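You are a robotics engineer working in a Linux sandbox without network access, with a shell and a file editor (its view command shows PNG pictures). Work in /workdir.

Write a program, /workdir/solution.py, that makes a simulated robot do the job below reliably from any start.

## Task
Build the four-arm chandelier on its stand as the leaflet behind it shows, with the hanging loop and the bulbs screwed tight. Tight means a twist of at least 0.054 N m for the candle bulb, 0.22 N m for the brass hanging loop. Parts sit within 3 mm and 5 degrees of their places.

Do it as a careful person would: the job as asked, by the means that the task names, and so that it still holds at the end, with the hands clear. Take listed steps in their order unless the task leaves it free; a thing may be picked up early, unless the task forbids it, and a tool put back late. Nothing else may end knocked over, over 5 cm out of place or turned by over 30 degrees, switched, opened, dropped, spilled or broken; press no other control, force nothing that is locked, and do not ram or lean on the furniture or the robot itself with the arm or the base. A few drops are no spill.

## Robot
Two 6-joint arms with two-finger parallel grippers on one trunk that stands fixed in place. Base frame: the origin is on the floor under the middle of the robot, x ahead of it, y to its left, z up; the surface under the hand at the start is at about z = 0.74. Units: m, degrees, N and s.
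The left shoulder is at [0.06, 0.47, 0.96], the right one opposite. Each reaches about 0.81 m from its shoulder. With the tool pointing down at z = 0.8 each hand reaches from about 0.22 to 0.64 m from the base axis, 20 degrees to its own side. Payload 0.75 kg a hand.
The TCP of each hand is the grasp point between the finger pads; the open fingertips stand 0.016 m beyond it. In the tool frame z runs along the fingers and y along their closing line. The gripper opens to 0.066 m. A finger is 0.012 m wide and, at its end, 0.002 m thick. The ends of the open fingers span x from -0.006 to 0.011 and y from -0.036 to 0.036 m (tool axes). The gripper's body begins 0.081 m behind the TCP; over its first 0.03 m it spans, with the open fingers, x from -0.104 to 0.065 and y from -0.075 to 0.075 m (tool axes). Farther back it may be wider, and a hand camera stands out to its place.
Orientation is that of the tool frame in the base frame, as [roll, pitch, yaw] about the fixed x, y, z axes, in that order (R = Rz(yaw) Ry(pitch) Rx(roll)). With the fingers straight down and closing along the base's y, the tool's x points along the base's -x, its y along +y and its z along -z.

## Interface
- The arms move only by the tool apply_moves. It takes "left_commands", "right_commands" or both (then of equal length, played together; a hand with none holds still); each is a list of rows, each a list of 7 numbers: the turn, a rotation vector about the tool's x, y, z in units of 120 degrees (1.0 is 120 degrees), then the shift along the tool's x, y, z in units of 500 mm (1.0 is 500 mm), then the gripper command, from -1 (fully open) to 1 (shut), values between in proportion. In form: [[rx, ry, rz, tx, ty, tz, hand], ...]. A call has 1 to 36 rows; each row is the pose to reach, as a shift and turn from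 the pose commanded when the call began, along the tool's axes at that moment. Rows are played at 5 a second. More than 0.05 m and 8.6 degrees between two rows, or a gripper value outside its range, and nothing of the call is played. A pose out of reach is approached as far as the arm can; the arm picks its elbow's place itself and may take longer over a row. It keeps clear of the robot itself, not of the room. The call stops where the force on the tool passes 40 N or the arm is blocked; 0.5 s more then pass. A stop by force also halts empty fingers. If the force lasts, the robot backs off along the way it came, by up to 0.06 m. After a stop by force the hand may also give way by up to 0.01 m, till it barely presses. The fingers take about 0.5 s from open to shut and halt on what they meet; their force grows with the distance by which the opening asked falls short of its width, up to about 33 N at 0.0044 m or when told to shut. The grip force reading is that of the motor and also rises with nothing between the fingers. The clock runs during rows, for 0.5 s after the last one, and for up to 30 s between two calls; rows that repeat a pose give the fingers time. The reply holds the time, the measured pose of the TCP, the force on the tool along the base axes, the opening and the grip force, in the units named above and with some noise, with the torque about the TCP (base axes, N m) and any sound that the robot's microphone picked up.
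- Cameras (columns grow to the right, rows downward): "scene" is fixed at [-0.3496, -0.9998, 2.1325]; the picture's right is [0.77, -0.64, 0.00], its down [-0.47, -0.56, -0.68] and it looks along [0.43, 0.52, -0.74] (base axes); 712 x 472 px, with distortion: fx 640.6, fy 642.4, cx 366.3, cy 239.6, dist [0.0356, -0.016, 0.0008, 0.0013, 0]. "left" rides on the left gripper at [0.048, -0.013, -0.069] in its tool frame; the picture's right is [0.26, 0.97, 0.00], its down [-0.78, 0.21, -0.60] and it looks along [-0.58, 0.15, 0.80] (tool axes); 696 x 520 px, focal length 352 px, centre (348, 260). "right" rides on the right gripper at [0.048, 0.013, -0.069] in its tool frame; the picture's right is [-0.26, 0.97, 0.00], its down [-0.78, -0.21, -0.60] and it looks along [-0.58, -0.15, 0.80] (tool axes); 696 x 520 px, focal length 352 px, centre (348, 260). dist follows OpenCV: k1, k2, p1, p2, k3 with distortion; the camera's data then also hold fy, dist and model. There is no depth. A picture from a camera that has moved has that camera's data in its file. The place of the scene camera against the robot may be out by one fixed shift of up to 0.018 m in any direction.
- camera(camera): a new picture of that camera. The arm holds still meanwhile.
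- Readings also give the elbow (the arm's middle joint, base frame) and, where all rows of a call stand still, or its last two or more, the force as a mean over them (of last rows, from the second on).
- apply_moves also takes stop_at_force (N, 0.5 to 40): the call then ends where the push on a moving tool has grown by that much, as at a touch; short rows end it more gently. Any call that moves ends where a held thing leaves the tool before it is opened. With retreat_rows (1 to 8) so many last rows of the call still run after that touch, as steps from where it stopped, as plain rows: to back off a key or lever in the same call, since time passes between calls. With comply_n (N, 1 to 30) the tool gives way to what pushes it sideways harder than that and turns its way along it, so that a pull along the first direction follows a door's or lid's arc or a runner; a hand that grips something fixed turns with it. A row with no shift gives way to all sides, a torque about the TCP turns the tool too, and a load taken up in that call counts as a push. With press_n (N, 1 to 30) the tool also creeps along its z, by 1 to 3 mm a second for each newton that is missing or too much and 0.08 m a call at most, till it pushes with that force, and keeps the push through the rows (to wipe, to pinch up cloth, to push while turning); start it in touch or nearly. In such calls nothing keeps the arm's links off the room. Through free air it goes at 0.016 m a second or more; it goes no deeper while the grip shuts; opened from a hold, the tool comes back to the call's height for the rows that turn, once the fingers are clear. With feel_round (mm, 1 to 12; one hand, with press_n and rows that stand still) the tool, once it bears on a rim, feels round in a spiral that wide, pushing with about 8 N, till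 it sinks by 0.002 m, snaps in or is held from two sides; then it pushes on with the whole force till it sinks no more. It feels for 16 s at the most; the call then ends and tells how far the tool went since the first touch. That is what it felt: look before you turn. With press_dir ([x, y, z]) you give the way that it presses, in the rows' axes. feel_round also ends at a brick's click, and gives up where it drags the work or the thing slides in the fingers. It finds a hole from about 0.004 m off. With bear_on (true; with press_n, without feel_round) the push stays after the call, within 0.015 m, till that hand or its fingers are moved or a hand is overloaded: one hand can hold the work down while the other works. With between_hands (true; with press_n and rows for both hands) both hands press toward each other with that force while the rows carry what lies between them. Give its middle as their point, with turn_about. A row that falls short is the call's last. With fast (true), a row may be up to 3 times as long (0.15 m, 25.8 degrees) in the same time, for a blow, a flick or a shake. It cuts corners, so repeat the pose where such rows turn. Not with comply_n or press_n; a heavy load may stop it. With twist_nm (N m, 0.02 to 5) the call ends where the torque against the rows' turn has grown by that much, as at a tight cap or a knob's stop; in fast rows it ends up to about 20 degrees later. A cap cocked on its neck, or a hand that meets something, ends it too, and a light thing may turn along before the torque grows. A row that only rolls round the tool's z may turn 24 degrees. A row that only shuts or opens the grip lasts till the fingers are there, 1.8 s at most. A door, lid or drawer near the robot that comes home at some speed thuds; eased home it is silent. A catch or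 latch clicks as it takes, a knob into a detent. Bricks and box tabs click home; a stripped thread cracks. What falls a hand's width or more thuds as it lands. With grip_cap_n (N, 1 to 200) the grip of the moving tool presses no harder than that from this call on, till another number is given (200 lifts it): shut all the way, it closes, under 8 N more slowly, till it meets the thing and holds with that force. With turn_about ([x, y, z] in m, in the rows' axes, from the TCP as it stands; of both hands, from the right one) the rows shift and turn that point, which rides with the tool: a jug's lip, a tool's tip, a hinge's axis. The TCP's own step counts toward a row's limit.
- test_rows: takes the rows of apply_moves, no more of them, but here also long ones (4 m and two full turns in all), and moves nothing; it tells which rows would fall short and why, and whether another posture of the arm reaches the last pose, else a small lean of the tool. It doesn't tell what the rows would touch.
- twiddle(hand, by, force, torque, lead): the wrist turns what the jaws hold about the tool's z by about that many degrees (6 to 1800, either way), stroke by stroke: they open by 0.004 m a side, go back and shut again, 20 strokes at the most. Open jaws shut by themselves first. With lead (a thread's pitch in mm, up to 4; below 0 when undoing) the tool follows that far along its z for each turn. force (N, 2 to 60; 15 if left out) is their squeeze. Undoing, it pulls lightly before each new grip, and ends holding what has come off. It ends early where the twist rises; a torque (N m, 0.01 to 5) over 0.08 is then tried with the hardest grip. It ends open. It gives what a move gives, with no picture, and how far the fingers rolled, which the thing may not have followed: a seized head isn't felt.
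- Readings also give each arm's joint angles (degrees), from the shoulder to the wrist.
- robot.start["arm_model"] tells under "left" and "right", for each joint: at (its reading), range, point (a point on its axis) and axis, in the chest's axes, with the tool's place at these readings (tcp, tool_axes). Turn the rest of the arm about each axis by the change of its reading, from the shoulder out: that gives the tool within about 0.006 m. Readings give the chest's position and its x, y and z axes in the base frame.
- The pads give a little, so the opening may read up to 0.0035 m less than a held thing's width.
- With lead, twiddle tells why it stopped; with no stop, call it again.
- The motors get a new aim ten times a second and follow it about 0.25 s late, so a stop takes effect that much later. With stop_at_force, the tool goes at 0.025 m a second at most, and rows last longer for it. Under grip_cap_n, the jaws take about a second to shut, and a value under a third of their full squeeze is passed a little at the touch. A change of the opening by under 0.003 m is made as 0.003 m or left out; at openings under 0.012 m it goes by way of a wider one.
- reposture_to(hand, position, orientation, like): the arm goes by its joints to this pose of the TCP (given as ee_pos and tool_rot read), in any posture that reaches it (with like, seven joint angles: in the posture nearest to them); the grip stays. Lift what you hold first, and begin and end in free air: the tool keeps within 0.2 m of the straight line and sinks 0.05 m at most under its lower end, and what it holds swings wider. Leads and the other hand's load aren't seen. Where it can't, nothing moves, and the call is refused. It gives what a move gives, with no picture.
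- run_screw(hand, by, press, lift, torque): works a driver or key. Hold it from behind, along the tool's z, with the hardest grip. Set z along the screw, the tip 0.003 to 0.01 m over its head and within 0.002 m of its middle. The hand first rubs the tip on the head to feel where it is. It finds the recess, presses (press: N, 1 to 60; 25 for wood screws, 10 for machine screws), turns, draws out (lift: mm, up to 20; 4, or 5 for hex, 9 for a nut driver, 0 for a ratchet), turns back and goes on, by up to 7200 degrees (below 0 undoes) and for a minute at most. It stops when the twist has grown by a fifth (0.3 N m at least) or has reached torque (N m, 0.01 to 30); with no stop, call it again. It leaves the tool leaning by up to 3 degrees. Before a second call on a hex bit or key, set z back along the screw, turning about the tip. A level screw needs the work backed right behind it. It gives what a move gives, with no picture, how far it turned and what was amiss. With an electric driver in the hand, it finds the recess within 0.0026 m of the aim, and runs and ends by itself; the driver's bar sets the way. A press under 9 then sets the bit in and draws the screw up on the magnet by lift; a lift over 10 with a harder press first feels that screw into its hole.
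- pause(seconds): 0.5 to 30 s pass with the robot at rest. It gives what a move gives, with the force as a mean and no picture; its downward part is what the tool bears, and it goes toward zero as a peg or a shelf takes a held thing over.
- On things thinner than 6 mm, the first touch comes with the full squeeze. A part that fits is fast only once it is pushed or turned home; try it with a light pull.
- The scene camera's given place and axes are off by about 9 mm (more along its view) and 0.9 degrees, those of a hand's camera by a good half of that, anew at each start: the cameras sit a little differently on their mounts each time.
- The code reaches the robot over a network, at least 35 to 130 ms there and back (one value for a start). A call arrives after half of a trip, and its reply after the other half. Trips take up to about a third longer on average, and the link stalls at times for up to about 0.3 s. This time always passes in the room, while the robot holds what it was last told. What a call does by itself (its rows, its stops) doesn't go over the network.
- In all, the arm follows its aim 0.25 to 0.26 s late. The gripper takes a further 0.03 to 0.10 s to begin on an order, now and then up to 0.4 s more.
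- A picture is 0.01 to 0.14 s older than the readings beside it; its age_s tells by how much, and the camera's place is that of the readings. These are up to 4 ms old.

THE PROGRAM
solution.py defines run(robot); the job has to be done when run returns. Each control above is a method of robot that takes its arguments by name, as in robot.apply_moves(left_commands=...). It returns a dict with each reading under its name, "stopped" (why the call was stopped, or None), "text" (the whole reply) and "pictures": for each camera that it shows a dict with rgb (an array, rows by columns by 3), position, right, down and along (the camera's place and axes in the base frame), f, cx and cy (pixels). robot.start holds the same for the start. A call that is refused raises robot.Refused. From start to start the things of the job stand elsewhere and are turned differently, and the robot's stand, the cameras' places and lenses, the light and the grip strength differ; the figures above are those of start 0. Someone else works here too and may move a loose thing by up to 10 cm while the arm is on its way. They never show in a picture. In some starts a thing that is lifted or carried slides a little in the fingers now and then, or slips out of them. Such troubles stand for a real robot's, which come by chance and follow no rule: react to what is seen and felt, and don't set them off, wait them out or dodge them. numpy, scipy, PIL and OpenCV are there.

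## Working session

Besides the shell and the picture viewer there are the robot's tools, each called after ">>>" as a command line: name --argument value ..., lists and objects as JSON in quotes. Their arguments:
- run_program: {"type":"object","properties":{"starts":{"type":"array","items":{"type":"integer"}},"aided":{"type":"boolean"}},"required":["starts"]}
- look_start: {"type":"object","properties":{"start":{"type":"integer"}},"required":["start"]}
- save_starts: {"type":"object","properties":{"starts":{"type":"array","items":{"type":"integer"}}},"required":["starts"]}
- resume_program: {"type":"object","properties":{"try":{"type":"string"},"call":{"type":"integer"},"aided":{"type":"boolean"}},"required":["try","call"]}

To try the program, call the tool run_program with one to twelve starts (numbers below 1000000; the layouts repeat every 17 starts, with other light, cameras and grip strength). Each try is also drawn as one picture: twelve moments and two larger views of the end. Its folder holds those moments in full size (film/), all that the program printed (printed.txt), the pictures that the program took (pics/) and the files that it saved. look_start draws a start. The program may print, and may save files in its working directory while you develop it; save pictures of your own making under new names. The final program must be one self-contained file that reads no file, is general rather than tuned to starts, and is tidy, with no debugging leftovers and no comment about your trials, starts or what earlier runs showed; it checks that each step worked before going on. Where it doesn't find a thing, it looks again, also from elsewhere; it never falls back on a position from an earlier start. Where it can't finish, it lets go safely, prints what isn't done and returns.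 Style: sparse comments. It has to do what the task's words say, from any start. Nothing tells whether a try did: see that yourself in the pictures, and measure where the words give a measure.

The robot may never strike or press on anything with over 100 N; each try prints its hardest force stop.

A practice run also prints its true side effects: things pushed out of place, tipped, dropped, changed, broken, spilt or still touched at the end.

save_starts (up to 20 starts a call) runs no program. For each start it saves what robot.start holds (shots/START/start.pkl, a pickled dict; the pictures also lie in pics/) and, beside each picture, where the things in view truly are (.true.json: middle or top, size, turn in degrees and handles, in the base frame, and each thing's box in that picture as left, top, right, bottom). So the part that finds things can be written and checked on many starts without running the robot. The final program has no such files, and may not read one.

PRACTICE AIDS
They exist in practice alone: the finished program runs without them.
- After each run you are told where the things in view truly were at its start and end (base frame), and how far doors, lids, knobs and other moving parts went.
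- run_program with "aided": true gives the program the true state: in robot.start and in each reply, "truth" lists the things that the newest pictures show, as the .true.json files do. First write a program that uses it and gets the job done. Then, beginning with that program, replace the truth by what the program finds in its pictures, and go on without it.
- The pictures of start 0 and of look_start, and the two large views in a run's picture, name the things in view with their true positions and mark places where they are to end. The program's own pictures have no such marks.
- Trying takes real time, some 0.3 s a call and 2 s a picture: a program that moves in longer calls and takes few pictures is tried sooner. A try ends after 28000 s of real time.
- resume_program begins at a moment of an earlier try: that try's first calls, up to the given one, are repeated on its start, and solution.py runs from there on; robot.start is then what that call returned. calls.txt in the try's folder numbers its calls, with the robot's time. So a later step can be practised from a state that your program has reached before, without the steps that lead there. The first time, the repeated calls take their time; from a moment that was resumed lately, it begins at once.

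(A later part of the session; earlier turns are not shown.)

```bash
cd /workdir; cat dev/s80_job.py
```

```text
# ---------------------------------------------------------------- the job

# In the leaflet's order: where a part rests in the frame of the body or an arm, and the height of its guide's top.
SEATS = {"arm": ((29, 0, 64.4), 87.3), "plate": ((0, 0, 87.7), 193), "baluster": ((0, 0, 99.7), 193),
         "bead": ((0, 0, 151.7), 193), "loop": ((0, 0, 189.4), 193), "pan": ((91.1, 0, 38.4), 83.4),
         "sleeve": ((91.1, 0, 41.3), 83.4), "bulb": ((91.1, 0, 70.9), 83.4)}
ORDER = list(SEATS)
THREAD = 7.8 * MM
SQUEEZE = {"bulb": 15}
# Degrees run in briskly, degrees a step from there on, the rise of the twist that ends a stroke, and the reading
# at which a part is tight with room for the wrist's friction.
TWISTS = {"loop": (1700, 5, 0.12, 0.38), "bulb": (980, 2.5, 0.06, 0.2)}
# An arm goes in with its socket high and against the outer wall of its slot: the other way round it wedges.
PITCH, OUTWARD = 1.5, 0.8 * MM
# The radius of the stand, how far behind its middle it turns when dragged by an arm, and the play of that arm.
BASE, TRAIL, SLACK = 76 * MM, 49 * MM, 5 * MM
# Places of the tool with their yaw and tilt, from which the whole tray and the table round it are seen.
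SURVEY = {"left": [((0.42, 0.40, 1.04), -80, -5), ((0.30, 0.30, 1.05), 0, -5), ((0.46, 0.30, 1.04), 10, 0),
                   ((0.36, 0.12, 1.03), 60, -10), ((0.42, 0.10, 1.02), -20, 10), ((0.30, 0.05, 1.04), -10, -5)],
          "right": [((0.42, -0.50, 1.04), 80, -8), ((0.30, -0.42, 1.05), -5, -5), ((0.48, -0.40, 1.04), 0, 0),
                    ((0.40, -0.22, 1.03), -65, -10), ((0.45, -0.16, 1.02), 20, 12), ((0.30, -0.13, 1.05), 10, -5)]}


def note(*words):
    pass


def upright(side, points):
    """Poses of the tool that point straight down and face away from the shoulder."""
    return pose(points, rz(heading(points - SHOULDER[side])) @ DOWN)


def trailed(centre, outward, angle, pull, shares):
    """Stages of the motion with which the chandelier follows the end of an arm."""
    return spun(pose(np.multiply.outer(shares, outward * pull)), centre - TRAIL * outward, angle * shares)


def grid(low, high, step=5 * MM):
    return np.mgrid[low[0]:high[0]:step, low[1]:high[1]:step, 0:1].reshape(3, -1).T


class Eyes:
    """Moves the hands through free air and keeps the world up to date."""

    def __init__(self, robot):
        self.world = World()
        self.body, self.tray = self.world.body, self.world.tray
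        self.left, self.right = self.hands = [Hand(robot, self.world.belief, side) for side in SHOULDER]
        self.left.partner, self.right.partner = self.right, self.left
        self.rng = np.random.default_rng(0)
        self.home = {h: upright(h.side, np.array([0.25, -0.42 * MIRROR[h.side], 1.06])) for h in self.hands}

    def room(self, hand, **options):
        return Room(self.world, hand, **options)

    def travel(self, hand, T):
        if not hand.partner.load and T is not self.home[hand]:
            self.park(hand.partner)
        if not hand.exact:
            hand.anchor()
        goal = hand.joints_for(T)
        path = self.room(hand, partner=True).route(goal)
        if path is None:
            self.withdraw(hand)
            path = self.room(hand, partner=True).route(goal)
        if path is None or not hand.follow(path):
            self.withdraw(hand)
            self.feel(hand)
            hand.shunned.append(goal)
            raise Trouble("the way is blocked")
        self.feel(hand)

    def park(self, hand):
        if norm(twist_between(hand.pose(), self.home[hand])[:3]) > 0.05:
            self.travel(hand, self.home[hand])

    def withdraw(self, hand):
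        """Backs out of a tight place along the freest straight line."""
        T = hand.pose()
        inward = unit((SHOULDER[hand.side] - T[:3, 3]) * [1, 1, 0])
        back, aside = -T[:3, 2], T[:3, 0]
        ways = unit(np.array([back, UP + back, UP, inward / 2 + back, inward + UP, inward, -aside, aside]))
        steps = np.vstack([ways * length for length in (0.05, 0.03, 0.012)])
        q = hand.joints_for(shifted(T, steps[:, None] * np.linspace(0.1, 1, 8)[:, None]))
        gaps = self.room(hand, partner=True).gap(*hand.balls(q, hand.width, hand.load))
        cost = ((1 - gaps / 0.008).clip(0) ** 2).max(1) - 15 * gaps[:, -1] + np.arange(len(steps)) * 0.04
        hand.slide(shifted(T, steps[(cost + np.minimum(strain(q).max(1) / 5, 9)).argmin()]), 0.015, learn=False)

    def feel(self, hand):
        if hand.load and hand.width < max(hand.load_width - 4 * MM, hand.load_width / 2):
            part, hand.load = hand.load, None
            part.lose()
            hand.jaws(hand.gape)
            raise Trouble(f"the {part.kind} slipped out of the fingers")

    def viewpoints(self, point, distances=(0.25, 0.33)):
        """Hands and poses from which a point is seen, each from another side."""
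        turns = (rz(np.arange(0, 360, 20))[:, None] @ ry(np.arange(-30, 16, 15)) @ DOWN).reshape(-1, 3, 3)
        options, costs, sights = [], [], []
        for hand, distance in product(self.hands, distances):
            if not hand.load:
                sight = turns @ unit(np.array([-0.42, -0.11 * MIRROR[hand.side], 0.9]))
                T = pose(point - sight * distance - turns @ hand.mount[:3, 3], turns)
                room = self.room(hand, partner=bool(hand.partner.load))
                blocked = room.gap(point - sight[:, None] * np.linspace(0.06, distance, 20)[:, None], 0.0) < 0.01
                way = norm(T[:, :3, 3] - hand.pose()[:3, 3])
                costs.append(room.effort([T], OPEN, blocked + 3 * distance + 2 * way))
                options += [(hand, t) for t in T]
                sights.append(sight)
        costs, sights = np.concatenate(costs), np.vstack(sights)
        costs += self.rng.random(len(costs)) * 0.3
        while np.isfinite(costs.min()):
            best = costs.argmin()
            yield options[best]
            costs += 3 * ramp(sights @ sights[best], 0.8, 1)

    def view_from(self, hand, T):
        hand.asked = OPEN
        self.travel(hand, T)
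        return hand.look()

    def glances(self, hand, point):
        """A picture from where the hand is, then two of a point from other sides."""
        yield hand.look()
        for option in islice(self.viewpoints(point, (0.16, 0.22)), 2):
            yield self.view_from(*option)

    def find(self, views, points, slanted=()):
        """Looks for all parts that are not known; what is found shows better where the cameras were."""
        known, doubtful = None, [part for part in self.world.parts if not part.known and part.kind in RIVALS]
        for attempt in range(3):
            if known != self.world.things():
                known = self.world.things()
                for view in views:
                    self.world.absorb(view)
                for part in doubtful * (attempt == 1):
                    part.known = False
                Finder(self.world, views).find(self.world.parts, points, slanted)

    def survey(self, jitter=0.0, slanted=()):
        views = {hand: [] for hand in self.hands}
        for hand in self.hands:
            for point, yaw, tilt in SURVEY[hand.side]:
                stray = self.rng.normal(size=3) * jitter
                T = pose(point + stray * [0.03, 0.03, 0], rz(yaw + 25 * stray[2]) @ ry(-tilt) @ DOWN)
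                if not hand.load and self.room(hand).effort([T[None]], OPEN)[0] < 4:
                    views[hand].append(self.view_from(hand, T))
        ordered = [view for pair in zip_longest(*views.values()) for view in pair if view]
        if not self.tray.known:
            self.tray.put(pose((0.48, -0.07, TRAY)), spread((50, 40, 0.01), (0.001, 0.001, 1.5)))
            for hand in self.hands:
                hand.cast = colour_cast(views[hand])
            for view in ordered:
                self.world.absorb(view, tray_hint(view, self.tray))
            for view in ordered:
                self.world.absorb(view)
        self.find(ordered, apply(self.tray.pose(), grid((-0.21, -0.56), (0.29, 0.5))), slanted)

    def seek(self, kinds, surveys):
        """Looks for the parts of these kinds that are not known: round their last places, then everywhere."""
        def missing():
            return [part for part in self.world.parts if not part.known and part.kind in kinds]

        for part in missing():
            for reach, slanted in ((0.12, ()), (0.2, [part.kind])):
                if not part.known and part.last is not None:
                    point = part.last * [1, 1, 0] + UP * (TRAY + (0.09 if part is self.body else 0.02))
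                    views = [self.view_from(*option) for option in islice(self.viewpoints(point), 3)]
                    self.find(views, point + grid((-reach, -reach), (reach, reach)), slanted)
            part.confirmed = part.known
        for count in range(surveys):
            if missing():
                self.survey(1.0, kinds if count else ())


class Handling(Eyes):
    """Takes parts and puts them down, watching each step."""

    def grasp(self, hand, part, G, width):
        hold, giver = inv(part.pose()) @ G, part.parent if part.parent in self.hands else None
        hand.asked = hand.gape = gape(part.kind, width)
        self.travel(hand, backed(G, 0.045))
        plays = [spread((1.5, 1.5, 0), (0, 0, 2)), spread((8, 8, 0), (0, 0, 10))]
        if giver:
            plays = [spread(1, 1.5), spread(4, 5)]
        view = hand.look()
        support = self.world.spot(view, part, plays)
        moved, G = twist_between(G, part.pose() @ hold), part.pose() @ hold
        note("grasp", part.kind, "support", support, "moved", moved)
        if giver:
            self.feel(giver)
        elif support < (0.25 if part.confirmed else 0.4):
            part.lose()
            raise Trouble(f"the {part.kind} is not where it was")
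        elif part.kind in RIVALS and self.body not in part.carriers():
            self.identify(view, part)
        if norm(moved[:3]) > 8 * MM:
            raise Trouble(f"the {part.kind} has moved")
        if norm(twist_between(hand.pose(), backed(G, 0.045))[:3]) > 4 * MM:
            hand.slide(backed(G, 0.03))
        hand.slide(backed(G, 0.009), 0.012)
        miss = hand.settle(G, 0.8 * MM, way=G[:3, 2])
        if miss < 5 * MM:
            hand.jaws(0, grip_cap_n=SQUEEZE.get(part.kind, 200))
        note("shut", miss, "width", hand.width, "for", width)
        if miss >= 5 * MM or not -4.5 * MM < hand.width - width < 2 * MM:
            hand.shunned.append(hand.q)
            hand.jaws(hand.gape)
            self.withdraw(hand)
            if not giver:
                part.lose()
            raise Trouble(f"the {part.kind} was not gripped well")
        lag = (inv(hand.pose()) @ G)[:3, 3] * [1, 0, 1]
        part.put(shifted(inv(hold), lag), spread(0.1, 0.1), hand)
        part.loosen(spread((1, 0.25, 1), (0.7, 1.5, 1.5)), np.zeros(3))
        hand.load, hand.load_width, hand.tries, part.confirmed = part, hand.width, 0, False
        if giver:
            self.let_go(giver)
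            self.park(giver)

    def identify(self, view, part):
        """Makes sure from close by that a pan has not been taken for the plate, or the other way round."""
        part.known = False
        finder = Finder(self.world, [view])
        score, T = finder.polished(part.kind, part.pose())
        part.known = True
        if finder.lead(part.kind, T, score) < (0 if part.confirmed else 0.25 if part.kind == "plate" else 0.1):
            for other in self.world.things():
                if other.kind in RIVALS and self.body not in other.carriers():
                    other.lose()
            raise Trouble(f"what was taken for a {part.kind} is something else")

    def pick(self, hand, part, G, width):
        from_ground = part.parent not in self.hands
        self.grasp(hand, part, G, width)
        start = hand.pose()
        if from_ground and not hand.slide(shifted(start, UP * LIFT), 0.007):
            self.feel(hand)
            hand.slide(start, learn=False)
            hand.shunned.append(hand.q)
            self.abandon(hand)
            raise Trouble(f"the {part.kind} is stuck")
        self.watch(hand)

    def watch(self, hand):
        """Finds how the load lies in the fingers, also after it has slid."""
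        self.feel(hand)
        part, before, view = hand.load, hand.load.value, hand.look()
        plays = [spread((0.4, 0.05, 0.4), (0.2, 0.8, 0.6)), spread((3, 0.3, 4), (1, 8, 5)),
                 spread((4, 0.5, 5), (8, 30, 25))]
        support = self.world.spot(view, part, plays, np.zeros(3))
        note("watch", part.kind, support, twist_between(before, part.value))
        if support < 0.2:
            part.value = before
            self.set_down(hand)
            raise Trouble(f"the {part.kind} is not recognised in the fingers")
        if part.kind == "arm" and hand.load_width < 0.01 and norm(twist_between(before, part.value)[3:]) > 10 * DEG:
            self.set_down(hand)
            raise Trouble("the arm swings in the fingers")
        return view

    def locate(self, view):
        """Follows the chandelier if it has been pushed; False if it is not to be seen near its place."""
        arms = [part for part in self.world.things() if part.kind == "arm" and part.parent is self.body]
        witnesses = arms or [self.body]
        plays = [spread((3, 3, 0), (0, 0, 4)), spread((12, 12, 0), (0, 0, 15))]
        note("locate", view.agreement(witnesses))
        return (view.agreement(witnesses) > 0.45
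                or self.world.spot(view, self.body, plays, witnesses=witnesses) >= UNSEEN)

    def sight(self, hand, place):
        """Looks at the load and at where it is to go."""
        before = hand.load.value
        if place.final:
            self.body.loosen(spread((0.3, 0.3, 0), (0, 0, 0.4)))
        view = self.watch(hand)
        if place.final and not self.locate(view):
            self.body.lose()
            raise Trouble("the body is not where it was")
        if norm(twist_between(before, hand.load.value) / spread(8, 8)) > 1:
            self.distrust(hand)
            raise Trouble(f"the {hand.load.kind} has slid in the fingers")

    def distrust(self, hand):
        """Has a load put down and gripped anew, unless it is one that does not stand by itself."""
        if hand.load.kind not in ("arm", "bulb"):
            hand.tries = max(hand.tries, 4)

    def brink(self, T, part):
        """How likely a part that falls from these poses is to leave the tray."""
        return 1.5 * (1 - ramp(self.world.tray_edge(apply(T, part.shape.middle[None])[..., 0, :])[0], -0.01, 0.1))

    def let_go(self, hand):
        hand.load, hand.asked, hand.way = None, min(hand.gape + 0.5 * MM, OPEN), np.zeros(6)
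        hand.follow([hand.q] * 3, learn=False)
        self.withdraw(hand)

    def set_down(self, hand):
        """Lowers a load, however it lies in the fingers, onto a spot within reach where it has room to topple."""
        part, room = hand.load, self.room(hand, snug=[], partner=True)
        studs = apply(part.value, part.shape.studs)
        now = hand.pose()
        tilts = np.concatenate([ry(np.array([-45, 0, 45])) @ DOWN, now[None, :3, :3]])
        turns = pose(R=rz(np.arange(0, 360, 45))[:, None] @ tilts).reshape(-1, 4, 4)
        X = apply(turns, np.vstack([studs, UP * 0.018]))
        feet = np.c_[X[..., :2].mean(1), X[..., 2].min(1) - 3 * MM]
        places = apply(self.tray.pose(), grid((-0.12, -0.36), (0.13, 0.3), 0.04))
        T = shifted(turns, places[:, None] - feet)
        cost = 6 * (1 - ramp(room.gap(apply(T, studs), 0.0), 0, 0.025)) + 30 * (X[..., 2].mean(1) - feet[:, 2])
        for share in (0.45, 0.9):
            fallen = (share * np.ptp(X[..., 2], axis=1))[:, None, None] * Lathe.ring(12) + UP * 0.012
            cost += 0.7 * (room.gap(places[:, None, None] + fallen, 6 * MM) < 0)
        cost += norm(turn_vector(turns[:, :3, :3] @ now[:3, :3].T)) + 3 * norm(T[..., :3, 3] - now[:3, 3])
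        cost = room.effort([T, shifted(T, UP * 0.04)], hand.width + SPARE, cost + self.brink(T @ part.value, part))
        note("set down", part.kind, cost.min())
        if np.isfinite(cost.min()):
            T = T.reshape(-1, 4, 4)[cost.argmin()]
            self.travel(hand, shifted(T, UP * 0.04))
            hand.slide(shifted(T, -4 * MM * UP), learn=False, stop_at_force=20)
        self.abandon(hand)

    def abandon(self, hand):
        hand.load.attach(None)
        hand.load.lose()
        self.let_go(hand)

    def put(self, hand, place, twin, drop):
        """Puts the load in a place and sees that it is there, taking hold again if it has not gone home."""
        part, place = hand.load, Place(place.parent, place.T @ twin, place.entry, place.final)
        self.travel(hand, place.tool(part, place.entry + HOVER))
        self.sight(hand, place)
        hold, width = inv(part.value), hand.load_width + 1.5 * MM
        for attempt in range(3):
            if attempt:
                costs, G = self.room(hand).takes(part.kind, hold[None], np.array([width]), part.pose(), False)
                if np.isinf(costs.min()):
                    break
                self.grasp(hand, part, G[0, costs.argmin()], width)
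            if place.entry:
                self.insert(hand, place)
            else:
                hand.slide(place.tool(part, 4 * MM))
            hand.slide(place.tool(part, drop - 3 * MM), 7 * MM, learn=False)
            self.feel(hand)
            note("down", part.kind, "height", place.height(part), "drop", drop)
            if place.final and part.kind in SCREWS:
                return self.screw(hand, place)
            part.put(place.T, spread(0.1, 0.1), place.parent)
            self.let_go(hand)
            if self.standoff(hand, part, place) < (2.5 if place.final and part.kind == "arm" else 8) * MM:
                if place.final and part.kind != "arm":
                    part.put(place.T, spread(0.6, 0.5), place.parent)
                return True
        return False

    def insert(self, hand, place):
        """Tries until the load is seen to be on its guide, and an arm to be home."""
        part, arm = hand.load, hand.load.kind == "arm"
        probe = max(place.entry - (0.007 if arm else 0.011), -0.005)
        for attempt in range(10 if part.kind in ("arm", "bulb") else 6):
            if place.height(part) > place.entry:
                hand.slide(place.tool(part, place.entry + 8 * MM, PITCH * arm))
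                self.sight(hand, place)
                aside = place.pose()[:3, 0] * OUTWARD * arm + rz(137 * attempt) @ [MM * (attempt > 1), 0, 0]
                above = shifted(place.tool(part, place.entry + 3 * MM, PITCH * arm), aside)
                miss = hand.settle(above, 0.35 * MM, tip=part.value[:3, 3])
                if miss > 6 * MM:
                    break
                hand.slide(shifted(hand.pose(), UP * (probe - place.height(part))), 3.5 * MM, learn=False)
                note("probe", part.kind, attempt, "miss", miss, "depth", place.entry - place.height(part),
                     "off", (inv(place.pose()) @ part.pose())[:2, 3], "w", hand.width - hand.load_width)
            if self.seat(hand, place) if arm else self.sunk(hand, place)[0] > min(4 * MM, place.entry / 2):
                return
            hand.slide(shifted(hand.pose(), UP * (place.entry + HOVER - place.height(part))), learn=False)
            if arm and self.sunk(hand, place)[0] > 2.5 * MM:
                return
            part.loosen(spread((1, 0.3, 1.5), (0.7, 3, 2)), np.zeros(3))
            if place.final:
                place.parent.loosen(spread(0.4, 0.2))
        hand.shunned.append(hand.q)
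        self.distrust(hand)
        if place.final:
            self.body.lose()
        raise Trouble(f"the {part.kind} does not go on")

    def seat(self, hand, place):
        """Pushes an arm down step by step, lifting its socket where it droops; the last of the way it falls."""
        pitch, last, enough = PITCH, 0.0, place.entry - (1.8 if place.final else 7) * MM
        for _ in range(7):
            depth, droop = self.sunk(hand, place)
            if not 2.5 * MM < depth < enough or 0.014 < depth < last + 1.5 * MM:
                return depth > 2.5 * MM
            pitch, last = min(pitch + max(droop, 0), 6), depth
            lower = place.tool(hand.load, max(place.entry - depth - 0.01, -3 * MM), pitch)
            hand.slide(shifted(lower, place.pose()[:3, 0] * OUTWARD), 4 * MM, learn=False)
        return last > 9 * MM

    def sunk(self, hand, place):
        """How far the load is on its guide and how it droops; pressed, it gives way in the fingers."""
        self.feel(hand)
        belief, part = self.world.belief, hand.load
        before = belief.state()
        belief.blur(hand.ids[18:], spread(1, 0.3))
        plays = [spread((1, 0.3, 1.5), (3, 3, 2)), spread((3, 1, 4), (8, 8, 6))]
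        support = self.world.spot(hand.look(), part, plays, np.zeros(3))
        depth, droop = place.entry - place.height(part), (place.pose() - part.pose())[2, 0] / DEG
        note("sunk", part.kind, support, "depth", depth, "droop", droop, "off", (inv(place.pose()) @ part.pose())[:2, 3], "w", hand.width - hand.load_width)
        belief.restore(before)
        return depth * (support > 0.25), droop

    def standoff(self, hand, part, place):
        """How high above its place a part that was let go is seen."""
        rest = part.value
        plays = [spread((0.5, 0.5, 4), (1, 1, 2)), spread((2, 2, 8), (4, 4, 20))]
        if not place.entry:
            plays = [spread((1, 1, 0.3), (1, 1, 4)), spread((6, 6, 0.5), (2, 2, 20))]
        for view in self.glances(hand, part.middle()):
            part.put(rest, spread(0.1, 0.1), place.parent)
            support = self.world.spot(view, part, plays)
            miss = apply(part.value, part.shape.middle) - apply(rest, part.shape.middle)
            note("rests", part.kind, support, twist_between(rest, part.value))
            steady = not place.final or self.locate(view)
            if support > 0.38 and (not place.entry or norm(miss[:2]) < 4 * MM and miss[2] > -6 * MM):
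                if not steady:
                    self.body.lose()
                return miss[2]
        part.lose()
        raise Trouble(f"the {part.kind} is not where it was put")

    def screw(self, hand, place):
        """Starts the load on its thread with one wide turn, tightens it and sees that it sits there."""
        part, angles = hand.load, np.arange(8, 310, 8)
        sinking = -UP * (2 * MM + angles[:, None] / 360 * SCREWS[part.kind])
        path = hand.joints_for(shifted(spun(hand.pose(), place.pose()[:3, 3], -angles), sinking))
        path = path[np.cumsum(np.isinf(strain(path))) == 0]
        hand.follow(path, learn=False)
        self.feel(hand)
        hand.load = None
        part.put(place.T, spread(0.5, 0.5), place.parent)
        tight = self.tighten(hand, part.kind, place, 8.0 * len(path))
        rest = place.T @ pose(-UP * THREAD, rz(heading(place.pose()[:3, :3].T @ hand.pose()[:3, 0])))
        part.put(rest, spread(0.1, 0.1), place.parent)
        self.body.loosen(spread((2, 2, 0), (0, 0, 4)))
        self.let_go(hand)
        if tight:
            view = hand.look()
            self.world.spot(view, part, [spread(0.5, (0.5, 0.5, 8))])
            if not self.locate(view):
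                self.body.lose()
        else:
            self.standoff(hand, part, place)
        return tight

    def tighten(self, hand, kind, place, turned):
        """Strokes of the wrist alone, with the tool on the thread's axis, until the twist is reached."""
        brisk, step, rise, tight = TWISTS[kind]
        holds, widths = grips(kind)
        level, width = holds[unease(kind, holds).argmin(), 2, 3] - 2 * MM, widths[unease(kind, holds).argmin()]
        for stroke in range(24):
            hand.jaws(max(width + 0.015, 0.05))
            point = place.pose()[:3, 3] + UP * (level - min(turned / 360 * SCREWS[kind], THREAD))
            if not stroke or norm(point - hand.pose()[:3, 3]) > 2.5 * MM:
                with suppress(Trouble):
                    hand.settle(pose(point, rz(heading(-hand.pose()[:, 0])) @ DOWN), 0.7 * MM)
            roll = MIRROR[hand.side] * hand.q[5]
            back = 180 * ((roll + 165) // 180) if kind == "loop" else roll + 155
            hand.roll(-back)
            hand.jaws(0, grip_cap_n=SQUEEZE.get(kind, 200))
            if not -6 * MM < hand.width - width < 4 * MM:
                note("regrip width", hand.width)
                break
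            if turned > brisk + 360:
                hand.slide(shifted(hand.pose(), -2 * MM * UP), learn=False)
            start, angle = hand.q[5], 158 - roll + back
            fast = np.clip(brisk - turned, 0, angle)
            stretches = (fast, 20), (angle - fast, step)
            free = all(hand.roll(span, pace, twist_nm=rise) for span, pace in stretches if span > 1)
            turned += abs(hand.q[5] - start)
            note("stroke", stroke, "turned", turned, "twist", hand.twist, "free", free, "off", (hand.pose()[:3, 3] - point) * 1000)
            readings = [hand.twist]
            while (not free or readings[-1] > 0.7 * tight) and abs(hand.q[5]) < 165 and len(readings) < 12:
                hand.roll(step, rest=3)
                readings.append(hand.twist)
                note("  step", hand.twist, "lag", inverse(hand.side, hand.command)[5] - hand.q[5], "q5", hand.q[5], hand.width)
                if np.mean(readings[-2:]) > tight:
                    return True
        return False
```

```bash
cd /workdir; cat dev/s85_job.py; cat dev/fake.py
```

```text
class Job(Handling):
    """Decides what to do next, from where the parts are."""

    def __init__(self, robot):
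        super().__init__(robot)
        self.fitted, self.seats, self.faults = {}, {}, []
        self.berth, self.vacated = None, np.zeros(3)
        arms = [part for part in self.world.parts if part.kind == "arm"]
        for kind, (point, top) in SEATS.items():
            T, entry = pose(np.array(point) * MM), (top - point[2]) * MM
            if kind == "arm":
                self.seats[kind] = [Place(self.body, pose(R=rz(a)) @ T, entry, True) for a in (0, 90, 180, 270)]
            else:
                self.seats[kind] = [Place(parent, T, entry, True) for parent in (arms if point[0] else [self.body])]

    def loose(self):
        return [part for part in self.world.things(self.tray, self.body) if part not in self.fitted]

    def ghosts(self, kind):
        """The chandelier as it will be when parts of this kind are fitted, and the way of the body to its berth."""
        B, found = self.body.pose(), []
        bodies = [B if self.within_reach() else spun(B, B[:3, 3], self.facing(B[:3, 3]))]
        if self.berth is not None:
            found = [("body", pose(point)) for point in np.linspace(B[:3, 3], self.berth, 5)]
            bodies = [pose(self.berth, rz(a) @ B[:3, :3]) for a in (0, 45)]
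        for B, name in product(bodies, ORDER[:ORDER.index(kind) + 1]):
            for k, seat in enumerate(self.seats[name]):
                found.append((name, B @ (seat.T if seat.parent is self.body else self.seats["arm"][k].T @ seat.T)))
        return found

    def spots(self, part, room, rest):
        """Free places where a part can rest for a while, upright or not, and how cramped they are."""
        step = 0.045 if rest or part.kind == "arm" else 0.0225
        points = np.vstack([grid((-0.135, -0.36), (0.14, 0.3), step),
                            grid((-0.14, -0.52), (0.09, -0.425), step) + UP * (TABLE - TRAY)])
        R = rests(part.kind)[rest]
        low = pose(-UP * (part.shape.hull @ R[2]).min() - R @ part.shape.middle * [1, 1, 0], R) if rest else np.eye(4)
        T = (pose(points)[:, None] @ twins("pan")[::3 if rest else 24] @ low).reshape(-1, 4, 4)
        X = apply(self.tray.pose() @ T, part.shape.studs)
        places = [Place(self.tray, t) for t in T[np.ptp(self.world.ground(X), axis=1) == 0]]
        if part.kind == "bulb" and not rest:
            places += [Place(self.tray, pose((x * MM, -0.3353, 0)), 14.5 * MM) for x in COLUMNS]
        if part.kind == "arm" and not rest:
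            places = [Place(self.tray, pose((x * MM, 0.36, 0), rz(-90)), 17 * MM) for x in COLUMNS]
        T, entries = np.array([place.pose() for place in places]), np.array([place.entry for place in places])
        column = np.hstack([apply(T, part.shape.studs) + UP * h for h in (3 * MM, 0.04)])
        gaps = room.gap(column + np.outer(entries, UP)[:, None], 0.0)
        bare = self.room(room.hand, without=self.world.parts, snug=[]).gap(column + UP * 2 * MM, 4 * MM) > 0
        cost = 1 - ramp(gaps, 0.008, 0.025) + (entries == 0) * (part.kind == "bulb") * 1.5
        elsewhere = (norm(T[:, :3, 3] - part.pose()[:3, 3]) > 0.015) & (norm(T[:, :3, 3] - self.vacated) > 0.012)
        good = (gaps > 0.008) & (bare | (entries > 0)) & elsewhere
        return [place for place, ok in zip(places, good) if ok], cost[good]

    def direct(self, hand, part, holds, widths, seats):
        room = self.room(hand, without=[part], snug=[self.body, *self.fitted])
        costs, ways = room.puts(part.kind, holds, widths, seats)
        costs += 2.5 * (hand is self.left and part.kind == "arm")
        return costs.min(1), [partial(self.fit, hand, *ways[k]) for k in costs.argmin(1)]

    def wanted(self, hand, part, seats):
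        """What it costs to fit a part with each of its grips."""
        holds, widths = grips(part.kind)
        cost = unease(part.kind, holds)
        easy = cost < 1.5
        if seats:
            cost[easy] = self.direct(hand, part, holds[easy], widths[easy], seats)[0]
        return np.where(easy, cost, np.inf)

    def relay(self, hand, part, holds, widths, seats, rest=0, any_grip=False):
        """Putting a part down where it can be taken better: by the right hand, or an arm by the left."""
        kind, taker = part.kind, self.left if part.kind == "arm" else self.right
        later = self.room(taker, without=[part], snug=[], ghosts=self.ghosts(kind))
        now = self.room(hand, without=[part], snug=[])
        spots, cramped = self.spots(part, later, rest)
        wanted = self.wanted(self.right, part, seats)
        if kind == "arm":
            wanted = passes(kind, *grips(kind), wanted)[0].min((1, 2))
        if any_grip:
            wanted = np.minimum(wanted, 1 + (lean(grips(kind)[0] @ pose(R=DOWN)) / 45).clip(0, 2) ** 2)
        usable = np.isfinite(wanted)
        best, moves = np.full(len(holds), np.inf), [None] * len(holds)
        if not spots or not usable.any():
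            return best, moves

        def costs(chosen, collide):
            places = [spots[k] for k in chosen]
            T = np.array([place.pose() for place in places])
            takes = later.takes(kind, *(a[usable] for a in grips(kind)), T, collide)[0].min(2) + wanted[usable]
            puts, ways = now.puts(kind, holds, widths, places, collide)
            value = takes.min(1) + cramped[chosen] + norm(T[:, :3, 3] - part.pose()[:3, 3])
            return puts.reshape(len(holds), len(places), -1) + value[:, None], ways

        centres = np.array([spot.pose()[:3, 3] for spot in spots])
        rough = np.concatenate([costs(k, False)[0].min((0, 2)) for k in batches(range(len(spots)), 10)])
        site = self.body.pose()[:3, 3] if self.berth is None else self.berth
        rough += 2 * (1 - ramp(norm(centres - site), 0.14, 0.24))
        for count in range(16):
            if np.isinf(rough.min()) or count >= 3 and best.min() < 1.5 + count / 4:
                break
            k = rough.argmin()
            rough += 0.5 * (norm(centres - centres[k]) < 0.04)
            rough[k] = np.inf
            cost, ways = costs([k], True)
            for i in np.flatnonzero(cost.min((1, 2)) < best):
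                best[i], moves[i] = cost[i].min(), partial(self.put, hand, *ways[cost[i].argmin()])
        return best, moves

    def handover(self, hand, part, holds, widths, seats):
        wanted = self.wanted(self.right, part, seats)
        if hand is self.right:
            wanted = passes(part.kind, *grips(part.kind), wanted)[0].min((1, 2)) + 2
            wanted = np.minimum(wanted, self.wanted(self.left, part, seats))
        costs, G = passes(part.kind, holds, widths, wanted)
        return costs.min((1, 2)), [partial(self.meet, hand, cost.ravel(), G.reshape(-1, 4, 4), seats) for cost in costs]

    def choose(self, part, offers, seats):
        """The cheapest next move; offers give for each hand the costs, holds and widths that are to be had."""
        tiers = [(0, self.direct), (0.6 if part.kind == "arm" else 7, self.handover)] if seats else []
        tiers += [(6 if part.kind == "arm" else 3, self.relay), (8, partial(self.relay, any_grip=True))]
        tiers += [(9, partial(self.relay, rest=k, any_grip=True)) for k in range(1, len(rests(part.kind)))]
        tiers.sort(key=lambda tier: tier[0])
        best = (np.inf, None, None, None)
        for (toll, tier), (hand, (costs, holds, widths)) in product(tiers, offers.items()):
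            k = np.flatnonzero(costs + toll + 0.5 < best[0])
            if len(k):
                onward, moves = tier(hand, part, holds[k], widths[k], seats)
                total = costs[k] + onward + toll
                if total.min() < best[0]:
                    best = total.min(), hand, k[total.argmin()], moves[total.argmin()]
        return best

    def fetch(self, parts, seats, hands=None):
        """Picks up that one of the parts which is easiest to take on from there; False if none can be."""
        best = (np.inf,)
        for part in sorted(parts, key=lambda part: norm(part.middle() - self.body.middle())):
            (holds, widths), offers, poses = grips(part.kind), {}, {}
            for hand in hands or self.hands[::-1]:
                room = self.room(hand, snug=[part], partner=bool(hand.partner.load))
                costs, G = room.takes(part.kind, holds, widths, levelled(part.kind, part.pose()))
                offers[hand], poses[hand] = (costs.min(1), holds, widths), G[np.arange(len(G)), costs.argmin(1)]
            cost, hand, k, _ = self.choose(part, offers, seats)
            if cost < best[0]:
                best = cost, hand, part, poses[hand][k], widths[k]
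                note("plan", part.kind, hand.side, "cost", cost, "take", offers[hand][0][k], "grip", k, _.func.__name__)
            if best[0] < (4 if part.kind == "arm" else 2.5):
                break
        if np.isfinite(best[0]):
            self.pick(*best[1:])
        return np.isfinite(best[0])

    def deliver(self, hand, seats):
        part = hand.load
        offer = np.zeros(1), inv(part.value)[None], np.array([hand.load_width + 1.5 * MM])
        hand.tries += 1
        move = self.choose(part, {hand: offer}, seats if hand.tries <= 4 else [])[-1]
        note("deliver", part.kind, hand.side, move and move.func.__name__)
        if move is None or hand.tries > 6:
            self.set_down(hand)
            raise Trouble(f"the {part.kind} cannot be brought to its place as it is held")
        move()

    def fit(self, hand, place, twin, drop):
        part = hand.load
        if not self.put(hand, place, twin, drop):
            if part.kind == "arm":
                raise Trouble("the arm does not go home")
            self.faults.append(f"a {part.kind} does not go home")
        self.fitted[part] = place

    def meet(self, giver, costs, G, seats):
        """Holds the load out where the other hand can take it, and has it taken."""
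        part, taker, count = giver.load, giver.partner, 3000
        chosen = np.argsort(costs)[:min(8, np.isfinite(costs).sum())]
        tilts = self.rng.normal(size=(count, 3)) * [1, 1, 0] * self.rng.choice([0.05, 0.3, 1.5], (count, 1))
        R = Rotation.from_rotvec(tilts).as_matrix() @ rz(self.rng.uniform(0, 360, count))
        T = pose(self.rng.uniform((0.32, -0.1, 0.84), (0.52, 0.25, 1.0), (count, 3)) - R @ part.shape.middle, R)
        total, picks = 4 * (T[:, 2, 3] - TRAY) + lean(T) / 60 + self.brink(T, part), np.arange(count)
        for collide in (False, True):
            P, Q = T[picks] @ inv(part.value), T[picks, None] @ G[chosen]
            cost = total[picks] + self.room(giver).effort([P, backed(P, 0.04)], giver.width + SPARE, 0.0, collide)
            slopes = np.where(lean(Q @ pose(R=DOWN)) < 75, costs[chosen], np.inf)
            cost += self.room(taker, without=[part]).effort([Q, backed(Q, 0.05)], OPEN, slopes, collide).min(1)
            X = apply(T[picks], part.shape.studs)
            for weight, points in ((3, X), (0.5, X * [1, 1, 0] + UP * (TRAY + 0.025))):
                cost += weight * (1 - ramp(self.room(giver).gap(points, 0.0), 0.01, 0.025))
            picks, least = picks[np.argsort(cost)[:150]], cost.min()
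        note("meet", least, T[picks[0], :3, 3], lean(T[picks[0]]))
        if np.isinf(least):
            raise Trouble("the hands cannot meet")
        self.travel(giver, T[picks[0]] @ inv(part.value))
        self.watch(giver)
        if not self.fetch([part], seats, [taker]):
            raise Trouble(f"the other hand cannot take the {part.kind}")

    def holder(self):
        return next((hand for hand in self.hands if hand.load), None)

    def persist(self, step, done, attempts):
        """Repeats a step until its aim is reached."""
        for _ in range(attempts):
            try:
                if not self.body.known:
                    self.seek(["body"], 3)
                if not self.body.known:
                    raise Hopeless("the body is nowhere to be seen")
                if done():
                    return True
                step()
            except Trouble as trouble:
                print(f"Trying again: {trouble}.")
        return self.body.known and done()

    def set_aside(self, part):
        self.vacated = start = part.pose()[:3, 3]

        def step():
            if self.holder():
                self.deliver(self.holder(), [])
            elif not part.known:
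                self.seek([part.kind], 0)
            elif not self.fetch([part], []):
                part.lose()
                self.seek([part.kind], 0)
                raise Trouble(f"the {part.kind} cannot be moved out of the way")

        def moved():
            return part.known and part.parent is self.tray and norm(part.pose()[:3, 3] - start) > 0.012

        self.persist(step, moved, 5)
        if self.holder():
            self.set_down(self.holder())

    def stretch(self, points):
        """How hard it is for the right hand to stand upright over sockets at these points."""
        points = points * [1, 1, 0] + UP * (TRAY + 0.225)
        return ((45 - self.right.joints_for(upright("right", points))[..., 2]).clip(0) / 10) ** 2

    def sockets(self, B):
        return apply(B, np.array([apply(seat.T, SOCKET) for seat in self.seats["arm"]]))

    def in_the_way(self, part, goals):
        start, X = self.body.pose()[:3, 3], apply(part.pose(), part.shape.studs)[:, None] * [1, 1, 0] + UP * TRAY
        along = np.clip(((X - start) * (goals - start)).sum(-1) / norm(goals - start).clip(MM) ** 2, 0, 1)
        return norm(X - start - along[..., None] * (goals - start)).min(0) < BASE + 0.014

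    def choose_berth(self):
        start = self.body.pose()[:3, 3]
        goals = apply(self.tray.pose(), grid((-0.118, -0.19), (0.06, 0.1)))
        outward = unit((goals - SHOULDER["right"]) * [1, 1, 0])
        pegs = self.room(self.right, without=self.world.parts, snug=[])
        rims = goals[:, None] + Lathe.ring(60) * (BASE + 5 * MM) + UP * 5 * MM
        cost = np.where(pegs.gap(rims, 2 * MM) > 0, 0, np.inf)
        cost += self.stretch(goals + 0.105 * outward) + 3 * norm(goals - start)
        cost += self.overhang(goals)
        for part in self.loose():
            crowding = 1 - ramp(norm((goals - part.middle())[:, :2]), 0.12, 0.22)
            cost += 0.4 * np.maximum(self.in_the_way(part, goals), crowding)
        note("berth", goals[cost.argmin()], "from", start, "cost", cost.min())
        return goals[cost.argmin()]

    def facing(self, centre):
        """The turn of the body, when it stands here, after which no socket points away from the right shoulder."""
        return wrap(heading(centre - SHOULDER["right"]) + 45 - heading(self.body.pose()[:, 0]), 90)

    def berthed(self):
        B = self.body.pose()
        return self.stretch(self.sockets(spun(B, B[:3, 3], self.facing(B[:3, 3])))).max() < 0.3

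    def within_reach(self):
        return self.stretch(self.sockets(self.body.pose())).max() < (0.4 if self.count("arm") < 4 else 1)
< truncated lines 273-326 >
... covered else 0.5) for part in self.loose())

    def plan_shove(self, covered):
        """The best way to move the chandelier within reach, or off a covered part; empty if there is none."""
        B, best = self.body.pose(), (np.inf,)
        tops = {arm: part for part in self.fitted for arm in part.carriers() if arm.kind == "arm"}
        options = [(part, partial(trailed, B[:3, 3], unit(arm.pose()[:3, 0] * [1, 1, 0]), angle, pull * MM))
                   for (arm, part), angle, pull in product(tops.items(), range(-45, 46, 9), range(-40, 41, 20))
                   if part.kind != "bulb" and (angle or pull)]
        bare = not self.count("plate")
        if bare:
            options += [(self.body, partial(trailed, B[:3, 3], way, 0, pull * MM))
                        for way, pull in product(Lathe.ring(16), (12, 24, 36))]
        ends = np.array([moves(1.0) @ B for _, moves in options] + [B])
        cost = self.judge(ends, covered)
        if bare:
            cost[:-1] = np.minimum(cost, self.judge(pose(B[:3, 3], ends[:, :3, :3]), covered) + 0.8)[:-1]
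        inside = self.world.tray_edge(ends[:, :3, 3])[0]
        cost += np.where(inside < min(inside[-1], BASE / 2), np.inf, 5 * norm(ends[:, :3, 3] - B[:3, 3]))
        room = self.room(self.right, without=[self.body, *self.fitted])
        rim = B[:3, 3] + Lathe.ring(60) * (BASE + 4 * MM) + UP * 5 * MM
        studs = np.vstack([apply(part.pose(), part.shape.studs) for part in self.fitted] + [rim])
        radii = np.r_[np.full(len(studs) - len(rim), 5 * MM), np.zeros(len(rim))]
        for k in np.argsort(cost):
            if cost[k] > min(cost[-1] - 0.1, best[0] - 0.4):
                break
            part, moves = options[k]
            gaps = room.gap(apply(moves(np.linspace(0, 1, 9)), studs), radii)
            for hand in self.hands * bool(gaps.min() > min(gaps[0] - MM, 3 * MM)):
                effort, G, width = self.haul(hand, part, moves(np.linspace(0.25, 1.1, 4)))
                best = min(best, (cost[k] + effort / 3, hand, part, G, width, moves), key=lambda entry: entry[0])
        return best[1:]

    def shove(self, covered=None):
        """Drags the chandelier by the end of an arm, since its round stem turns in the fingers."""
        plan = self.plan_shove(covered)
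        if not plan:
            raise Trouble("the chandelier cannot be moved")
        hand, part, G, width, moves = plan
        rest, parent = part.value, part.parent
        try:
            self.grasp(hand, part, G, width)
            start, B = hand.pose(), self.body.pose()
            length = norm((moves(1.0) @ start - start)[:3, 3])
            path = moves(np.linspace(0, 1 + SLACK / length, int(length / 0.004) + 3)) @ shifted(start, -1.5 * MM * UP)
            hand.follow(hand.joints_for(path[1:]), learn=False)
        finally:
            if part is not self.body:
                part.put(rest, spread(0.6, 0.5), parent)
        move = hand.pose() @ inv(start)
        likely = pose((*(move @ B)[:2, 3], TRAY), rz(heading(move[:, 0]) + heading(B[:, 0])))
        self.body.put(likely, spread((3, 3, 1), 0.5))
        self.body.loosen(spread(0, (0, 0, 10)), hand.pose()[:3, 3])
        for part in self.fitted:
            part.loosen(spread(0.4, (0.4, 0.4, 1)))
        self.let_go(hand)
        for option in islice(self.viewpoints(self.body.middle()), 2):
            view = self.view_from(*option)
            self.world.absorb(view)
            note("swung", self.body.pose()[:3, 3], heading(self.body.pose()[:, 0]))
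            if not self.locate(view):
                self.body.lose()
                break

    def align(self):
        def settled():
            return not self.fitted or self.within_reach() or not self.plan_shove(None)

        if not settled():
            self.persist(self.shove, settled, 3)
            self.make_room()

    def make_room(self):
        """Moves away the parts that could not be picked up from under or beside the growing chandelier."""
        for part in sorted(self.loose(), key=lambda part: norm(part.middle() - self.body.middle())):
            if part.known and part.kind != "arm" and norm((part.middle() - self.body.middle())[:2]) < 0.25:
                ghosts = self.ghosts(part.kind)
                T = levelled(part.kind, part.pose())
                earlier = [other for other in self.loose() if ORDER.index(other.kind) < ORDER.index(part.kind)]
                rooms = [self.room(hand, without=earlier, snug=[part], ghosts=ghosts) for hand in self.hands]
                costs = [room.takes(part.kind, *grips(part.kind), T)[0] for room in rooms]
                rises, margin = ((LIFT,), 3 * MM) if part.kind == "bulb" else ((0.02, 0.05), 8 * MM)
                column = np.vstack([apply(T, part.shape.studs) + UP * rise for rise in rises])
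                gap = self.room(self.right, without=self.world.things(), snug=[], ghosts=ghosts).gap(column, 0.0)
                note("room", part.kind, np.min(costs), gap)
                if np.min(costs) > 2 or gap < margin:
                    self.set_aside(part)

    def uncover(self, part):
        """Clears the way to a part that cannot be picked up."""
        gaps = {other: norm(other.middle() - part.middle())
                for other in self.loose() if other.kind not in (part.kind, "arm")}
        crowded = min(gaps.values(), default=1) < 0.1
        if self.fitted and self.cover(self.body.pose(), part) > (self.rng.uniform(0.05, 0.5) if crowded else 0.05):
            self.shove(part)
            self.set_aside(part)
            self.align()
        elif crowded:
            self.set_aside(min(gaps, key=gaps.get))

    def mount(self, kind):
        seats = [seat for seat in self.seats[kind] if seat not in self.fitted.values()]
        parts = [part for part in self.loose() if part.kind == kind]
        if self.holder():
            self.deliver(self.holder(), seats if self.holder().load.kind == kind else [])
        elif not parts:
            self.seek([kind], 3)
            if not any(part.kind == kind for part in self.loose()):
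                raise Hopeless(f"the next {kind} is nowhere to be seen")
        elif not self.fetch(parts, seats):
            with suppress(Trouble):
                self.uncover(parts[self.rng.integers(len(parts))])
            for part in parts:
                part.lose()
            raise Trouble(f"no {kind} can be picked up")

    def count(self, kind):
        return sum(part.kind == kind for part in self.fitted)

    def prepare(self):
        if not self.tray.known:
            self.survey()
        self.seek(list(COUNTS), 1)
        holders = apply(self.tray.pose(), np.array([(x * MM, 0.36, 0) for x in COLUMNS]))
        for part in self.loose():
            if part.kind == "arm" and lean(part.pose()) < 30 and norm(holders - part.pose()[:3, 3]).min() > 0.012:
                self.set_aside(part)
        self.persist(self.bring_body, self.berthed, 4)
        self.make_room()

    def assemble(self):
        for kind in ORDER:
            for count in range(COUNTS[kind]):
                self.align()
                if not self.persist(partial(self.mount, kind), lambda: self.count(kind) > count, 14):
                    raise Hopeless(f"the next {kind} cannot be fitted")

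    def finish(self):
        for hand in sorted(self.hands, key=lambda hand: hand.load is None):
            for step in (partial(self.deliver, seats=[]), self.set_down, self.park):
                try:
                    if hand.load or step == self.park:
                        step(hand)
                except (Trouble, hand.robot.Refused) as trouble:
                    print(f"While clearing away: {trouble}.")
        missing = {kind: COUNTS[kind] - self.count(kind) for kind in ORDER}
        self.faults += [f"{count} x {kind} not fitted" for kind, count in missing.items() if count]
        print("Not done: " + "; ".join(self.faults) + "." if self.faults else "The chandelier is built.")


def run(robot):
    job = Job(robot)
    try:
        job.prepare()
        job.assemble()
    except (Hopeless, Trouble, robot.Refused) as trouble:
        print(f"Giving up: {trouble}.")
    job.finish()
"""kinematic fake: planner test"""
exec(open('/workdir/dev/lib.py').read())
import traceback
def fm(w):
    if isinstance(w,np.ndarray): return str((w/U6).round(1) if w.shape==(6,) else w.round(3))
    return f'{w:.3f}' if isinstance(w,float) else str(w)
def friction(q): return np.zeros(6),np.zeros(6)
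def _look(h): J.looks+=1
Hand.look=_look
class Fake:
    class Refused(Exception): pass
    def __init__(s):
        s.T={'left':upright('left',np.array([.34,.08,1.0])),'right':upright('right',np.array([.32,-.27,1.1]))};s.w={'left':OPEN,'right':OPEN};s.t=0;s.n=0;s.start=s.reply();s.grip={'left':0,'right':0};s.turned=0;s.mingap=1
    def reply(s,stopped=None,tw=0):
        r={'stopped':stopped,'text':'','t':s.t}
        for k,T in s.T.items():
            r[k+'_ee_pos']=T[:3,3];r[k+'_tool_rot']=Rotation.from_matrix(T[:3,:3]).as_euler('xyz',degrees=True);r[k+'_width']=s.w[k];r[k+'_wrist_torque']=-T[:3,2]*tw
        return r
    def reposture_to(s,hand,position,orientation,like): s.t+=.8;return s.reply()
    def apply_moves(s,**kw):
        side='left' if 'left_commands' in kw else 'right';rows=np.array(kw[side+'_commands']);T0=s.T[side];s.t+=len(rows)*.2+.6;s.n+=1
        for r in rows:
            s.T[side]=T0@pose(r[3:6]*.5,turn(r[:3]*120*DEG));q=inverse(side,s.T[side])
            if norm(forward(side,q)[:3,3]-s.T[side][:3,3])>1e-4 or (q<JOINTS[0]-6).any() or (q>JOINTS[1]+5).any(): print('   !! range',side,q.round(1))
        s.w[side]=max((1-rows[-1,6])/2*OPEN,s.grip[side]-.0015)
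        if 'twist_nm' in kw:
            s.turned+=len(rows)*(20 if len(rows)<18 else 10)
            if s.turned>900: s.turned=0;s.tw=True
        tw=.5*getattr(s,'tw',0)
        if rows[-1,6]<.9: s.tw=False
        return s.reply(tw=tw)
class FakeJob(Job):
    def __init__(s,robot,L):
        super().__init__(robot);s.L=L;s.robot=robot;s.looks=0
        for h in s.hands: h.command=robot.T[h.side]
        s.world.spot=lambda *a,**k:1.;s.world.absorb=lambda *a:None
    def survey(s,jitter=0):
        if s.tray.known: return
        s.tray.put(s.L['tray'],spread(1,1));s.world.leaflet=s.L['leaflet']
        for k,T in s.L['parts']:
            if k=='pan' and lean(T)>150 and not os.environ.get('FLIP'): T=pose((*T[:2,3],TRAY))
            if k=='arm' and os.environ.get('TIP') and abs((inv(s.L['tray'])@T)[1,3]-.36)+min(abs((inv(s.L['tray'])@T)[0,3]-x*MM) for x in COLUMNS)>.012:
                R=rz(heading(T[:,0]))@rests('arm')[int(os.environ['TIP'])];T=pose(T[:3,3]+[0,-.1,0],R);X=apply(T,SHAPES[k].hull);T[2,3]+=(s.world.ground(X)-X[:,2]).max();print('tipped',T[:3,3],T[:3,0],T[:3,2])
            if k=='arm' and os.environ.get('PROP') and abs((inv(s.L['tray'])@T)[0,3]+.1125)<.03: T=s.L['tray']@np.load('/workdir/tmp/prop.npy')
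            t=next(p for p in s.world.parts if p.kind==k and not p.known);Finder.stand(s,t,T)
        for t in s.world.parts:
            if not t.known: t.put(pose((.33,.02,TRAY)),spread(1,1))
        s.robot.t+=45
    def seek(s,kinds,n):
        for p in s.world.parts:
            if not p.known:
                p.known=True;s.robot.t+=9
                if p is s.body: p.value=p.value@pose(R=rz(heading(p.value[:3,3]-SHOULDER['right'])+float(os.environ.get('YAW',45))+s.rng.normal()*12))
    def locate(s,view): return True
    def identify(s,*a): pass
    def grasp(s,hand,part,G,width):
        s.robot.grip[hand.side]=width;super().grasp(hand,part,G,width)
    def put(s,hand,place,twin,drop):
        if not place.final: note('   SPOT',hand.load.kind,place.pose()[:3,3]);s.relays+=1
        P=place.pose()@twin@inv(hand.load.value);note('   put slope',round(float(lean(P@pose(R=DOWN)))),hand.load.kind,hand.side,'drop',drop,'q',hand.joints_for(P).round().tolist())
        return super().put(hand,place,twin,drop)
    def travel(s,hand,T):
        if not hand.partner.load and T is not s.home[hand]: s.park(hand.partner)
        room=s.room(hand,partner=True);p=room.route(hand.joints_for(T))
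        if p is None: note('   NO ROUTE');return super().travel(hand,T)
        g=room.gap(*hand.balls(np.vstack([hand.q,p]),max(hand.width,hand.asked),hand.load))
        if g.min()<.003: note('   tight route',g[0],g.min(),g[-1])
        if len(p)>30: note('   long route',len(p))
        if not hand.exact: hand.anchor()
        hand.follow(p)
    relays=0
    def fetch(s,parts,seats,hands=None):
        ok=super().fetch(parts,seats,hands)
        if not ok and os.environ.get('WHY'):
            for part in parts:
                holds,widths=grips(part.kind);print('WHY',part.kind,part.middle().round(3),'axis',part.pose()[:3,2].round(2),'x',part.pose()[:3,0].round(2))
                for hand in s.hands:
                    room=s.room(hand,snug=[part]);T=levelled(part.kind,part.pose())
                    a=room.takes(part.kind,holds,widths,T,False)[0].min(1);b=room.takes(part.kind,holds,widths,T)[0].min(1)
                    c=s.room(hand,without=s.world.parts,snug=[]).takes(part.kind,holds,widths,T)[0].min(1)
                    print(' ',hand.side,'ik',{k:round(float(v),1) for k,v in enumerate(a) if np.isfinite(v)},'\n   bare',{k:round(float(v),1) for k,v in enumerate(c) if np.isfinite(v)},'\n   all',{k:round(float(v),1) for k,v in enumerate(b) if np.isfinite(v)})
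                    if hand is s.right or part.kind=='arm':
                        a=room.takes(part.kind,holds,widths,T,False)[0];c=s.room(hand,without=s.world.parts,snug=[]).takes(part.kind,holds,widths,T)[0]
                        for o in s.world.parts:
                            d=s.room(hand,without=[x for x in s.world.parts if x is not o],snug=[part]).takes(part.kind,holds,widths,T)[0]
                            if np.isfinite(d).sum()<np.isfinite(c).sum(): print('   blocker',o.kind,o.middle().round(3),np.isfinite(c).sum(),'->',np.isfinite(d).sum())
                    if seats and hand is s.right: print('   direct',{k:round(float(v),1) for k,v in enumerate(s.direct(hand,part,holds,widths,seats)[0]) if np.isfinite(v)})
            raise RuntimeError
        return ok
def note(*w):
    if w[0] in QUIET: return
    print(f'[{R.t:4.0f} {time.process_time()-t0:5.1f}]',*map(fm,w))
QUIET=('     settle','sunk','watch','shut','grasp','probe','down','rests','stroke','  step')
for n in sys.argv[1:]:
    print('=== layout',n);t0=time.process_time()
    R=Fake();J=FakeJob(R,pickle.load(open(f'/workdir/tmp/lay{n}.pkl','rb')))
    if os.environ.get('ARMS'): SEATS_=dict(SEATS);J.assemble=lambda:[J.persist(partial(J.mount,'arm'),lambda:J.count('arm')>c,10) for c in range(4)]
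    try: J.prepare();J.assemble()
    except Exception: traceback.print_exc(file=sys.stdout)
    J.finish();print('SUMMARY',n,'fitted',len(J.fitted),'sim',round(R.t),'calls',R.n,'looks',J.looks,'relays',J.relays,'cpu',round(time.process_time()-t0))
```

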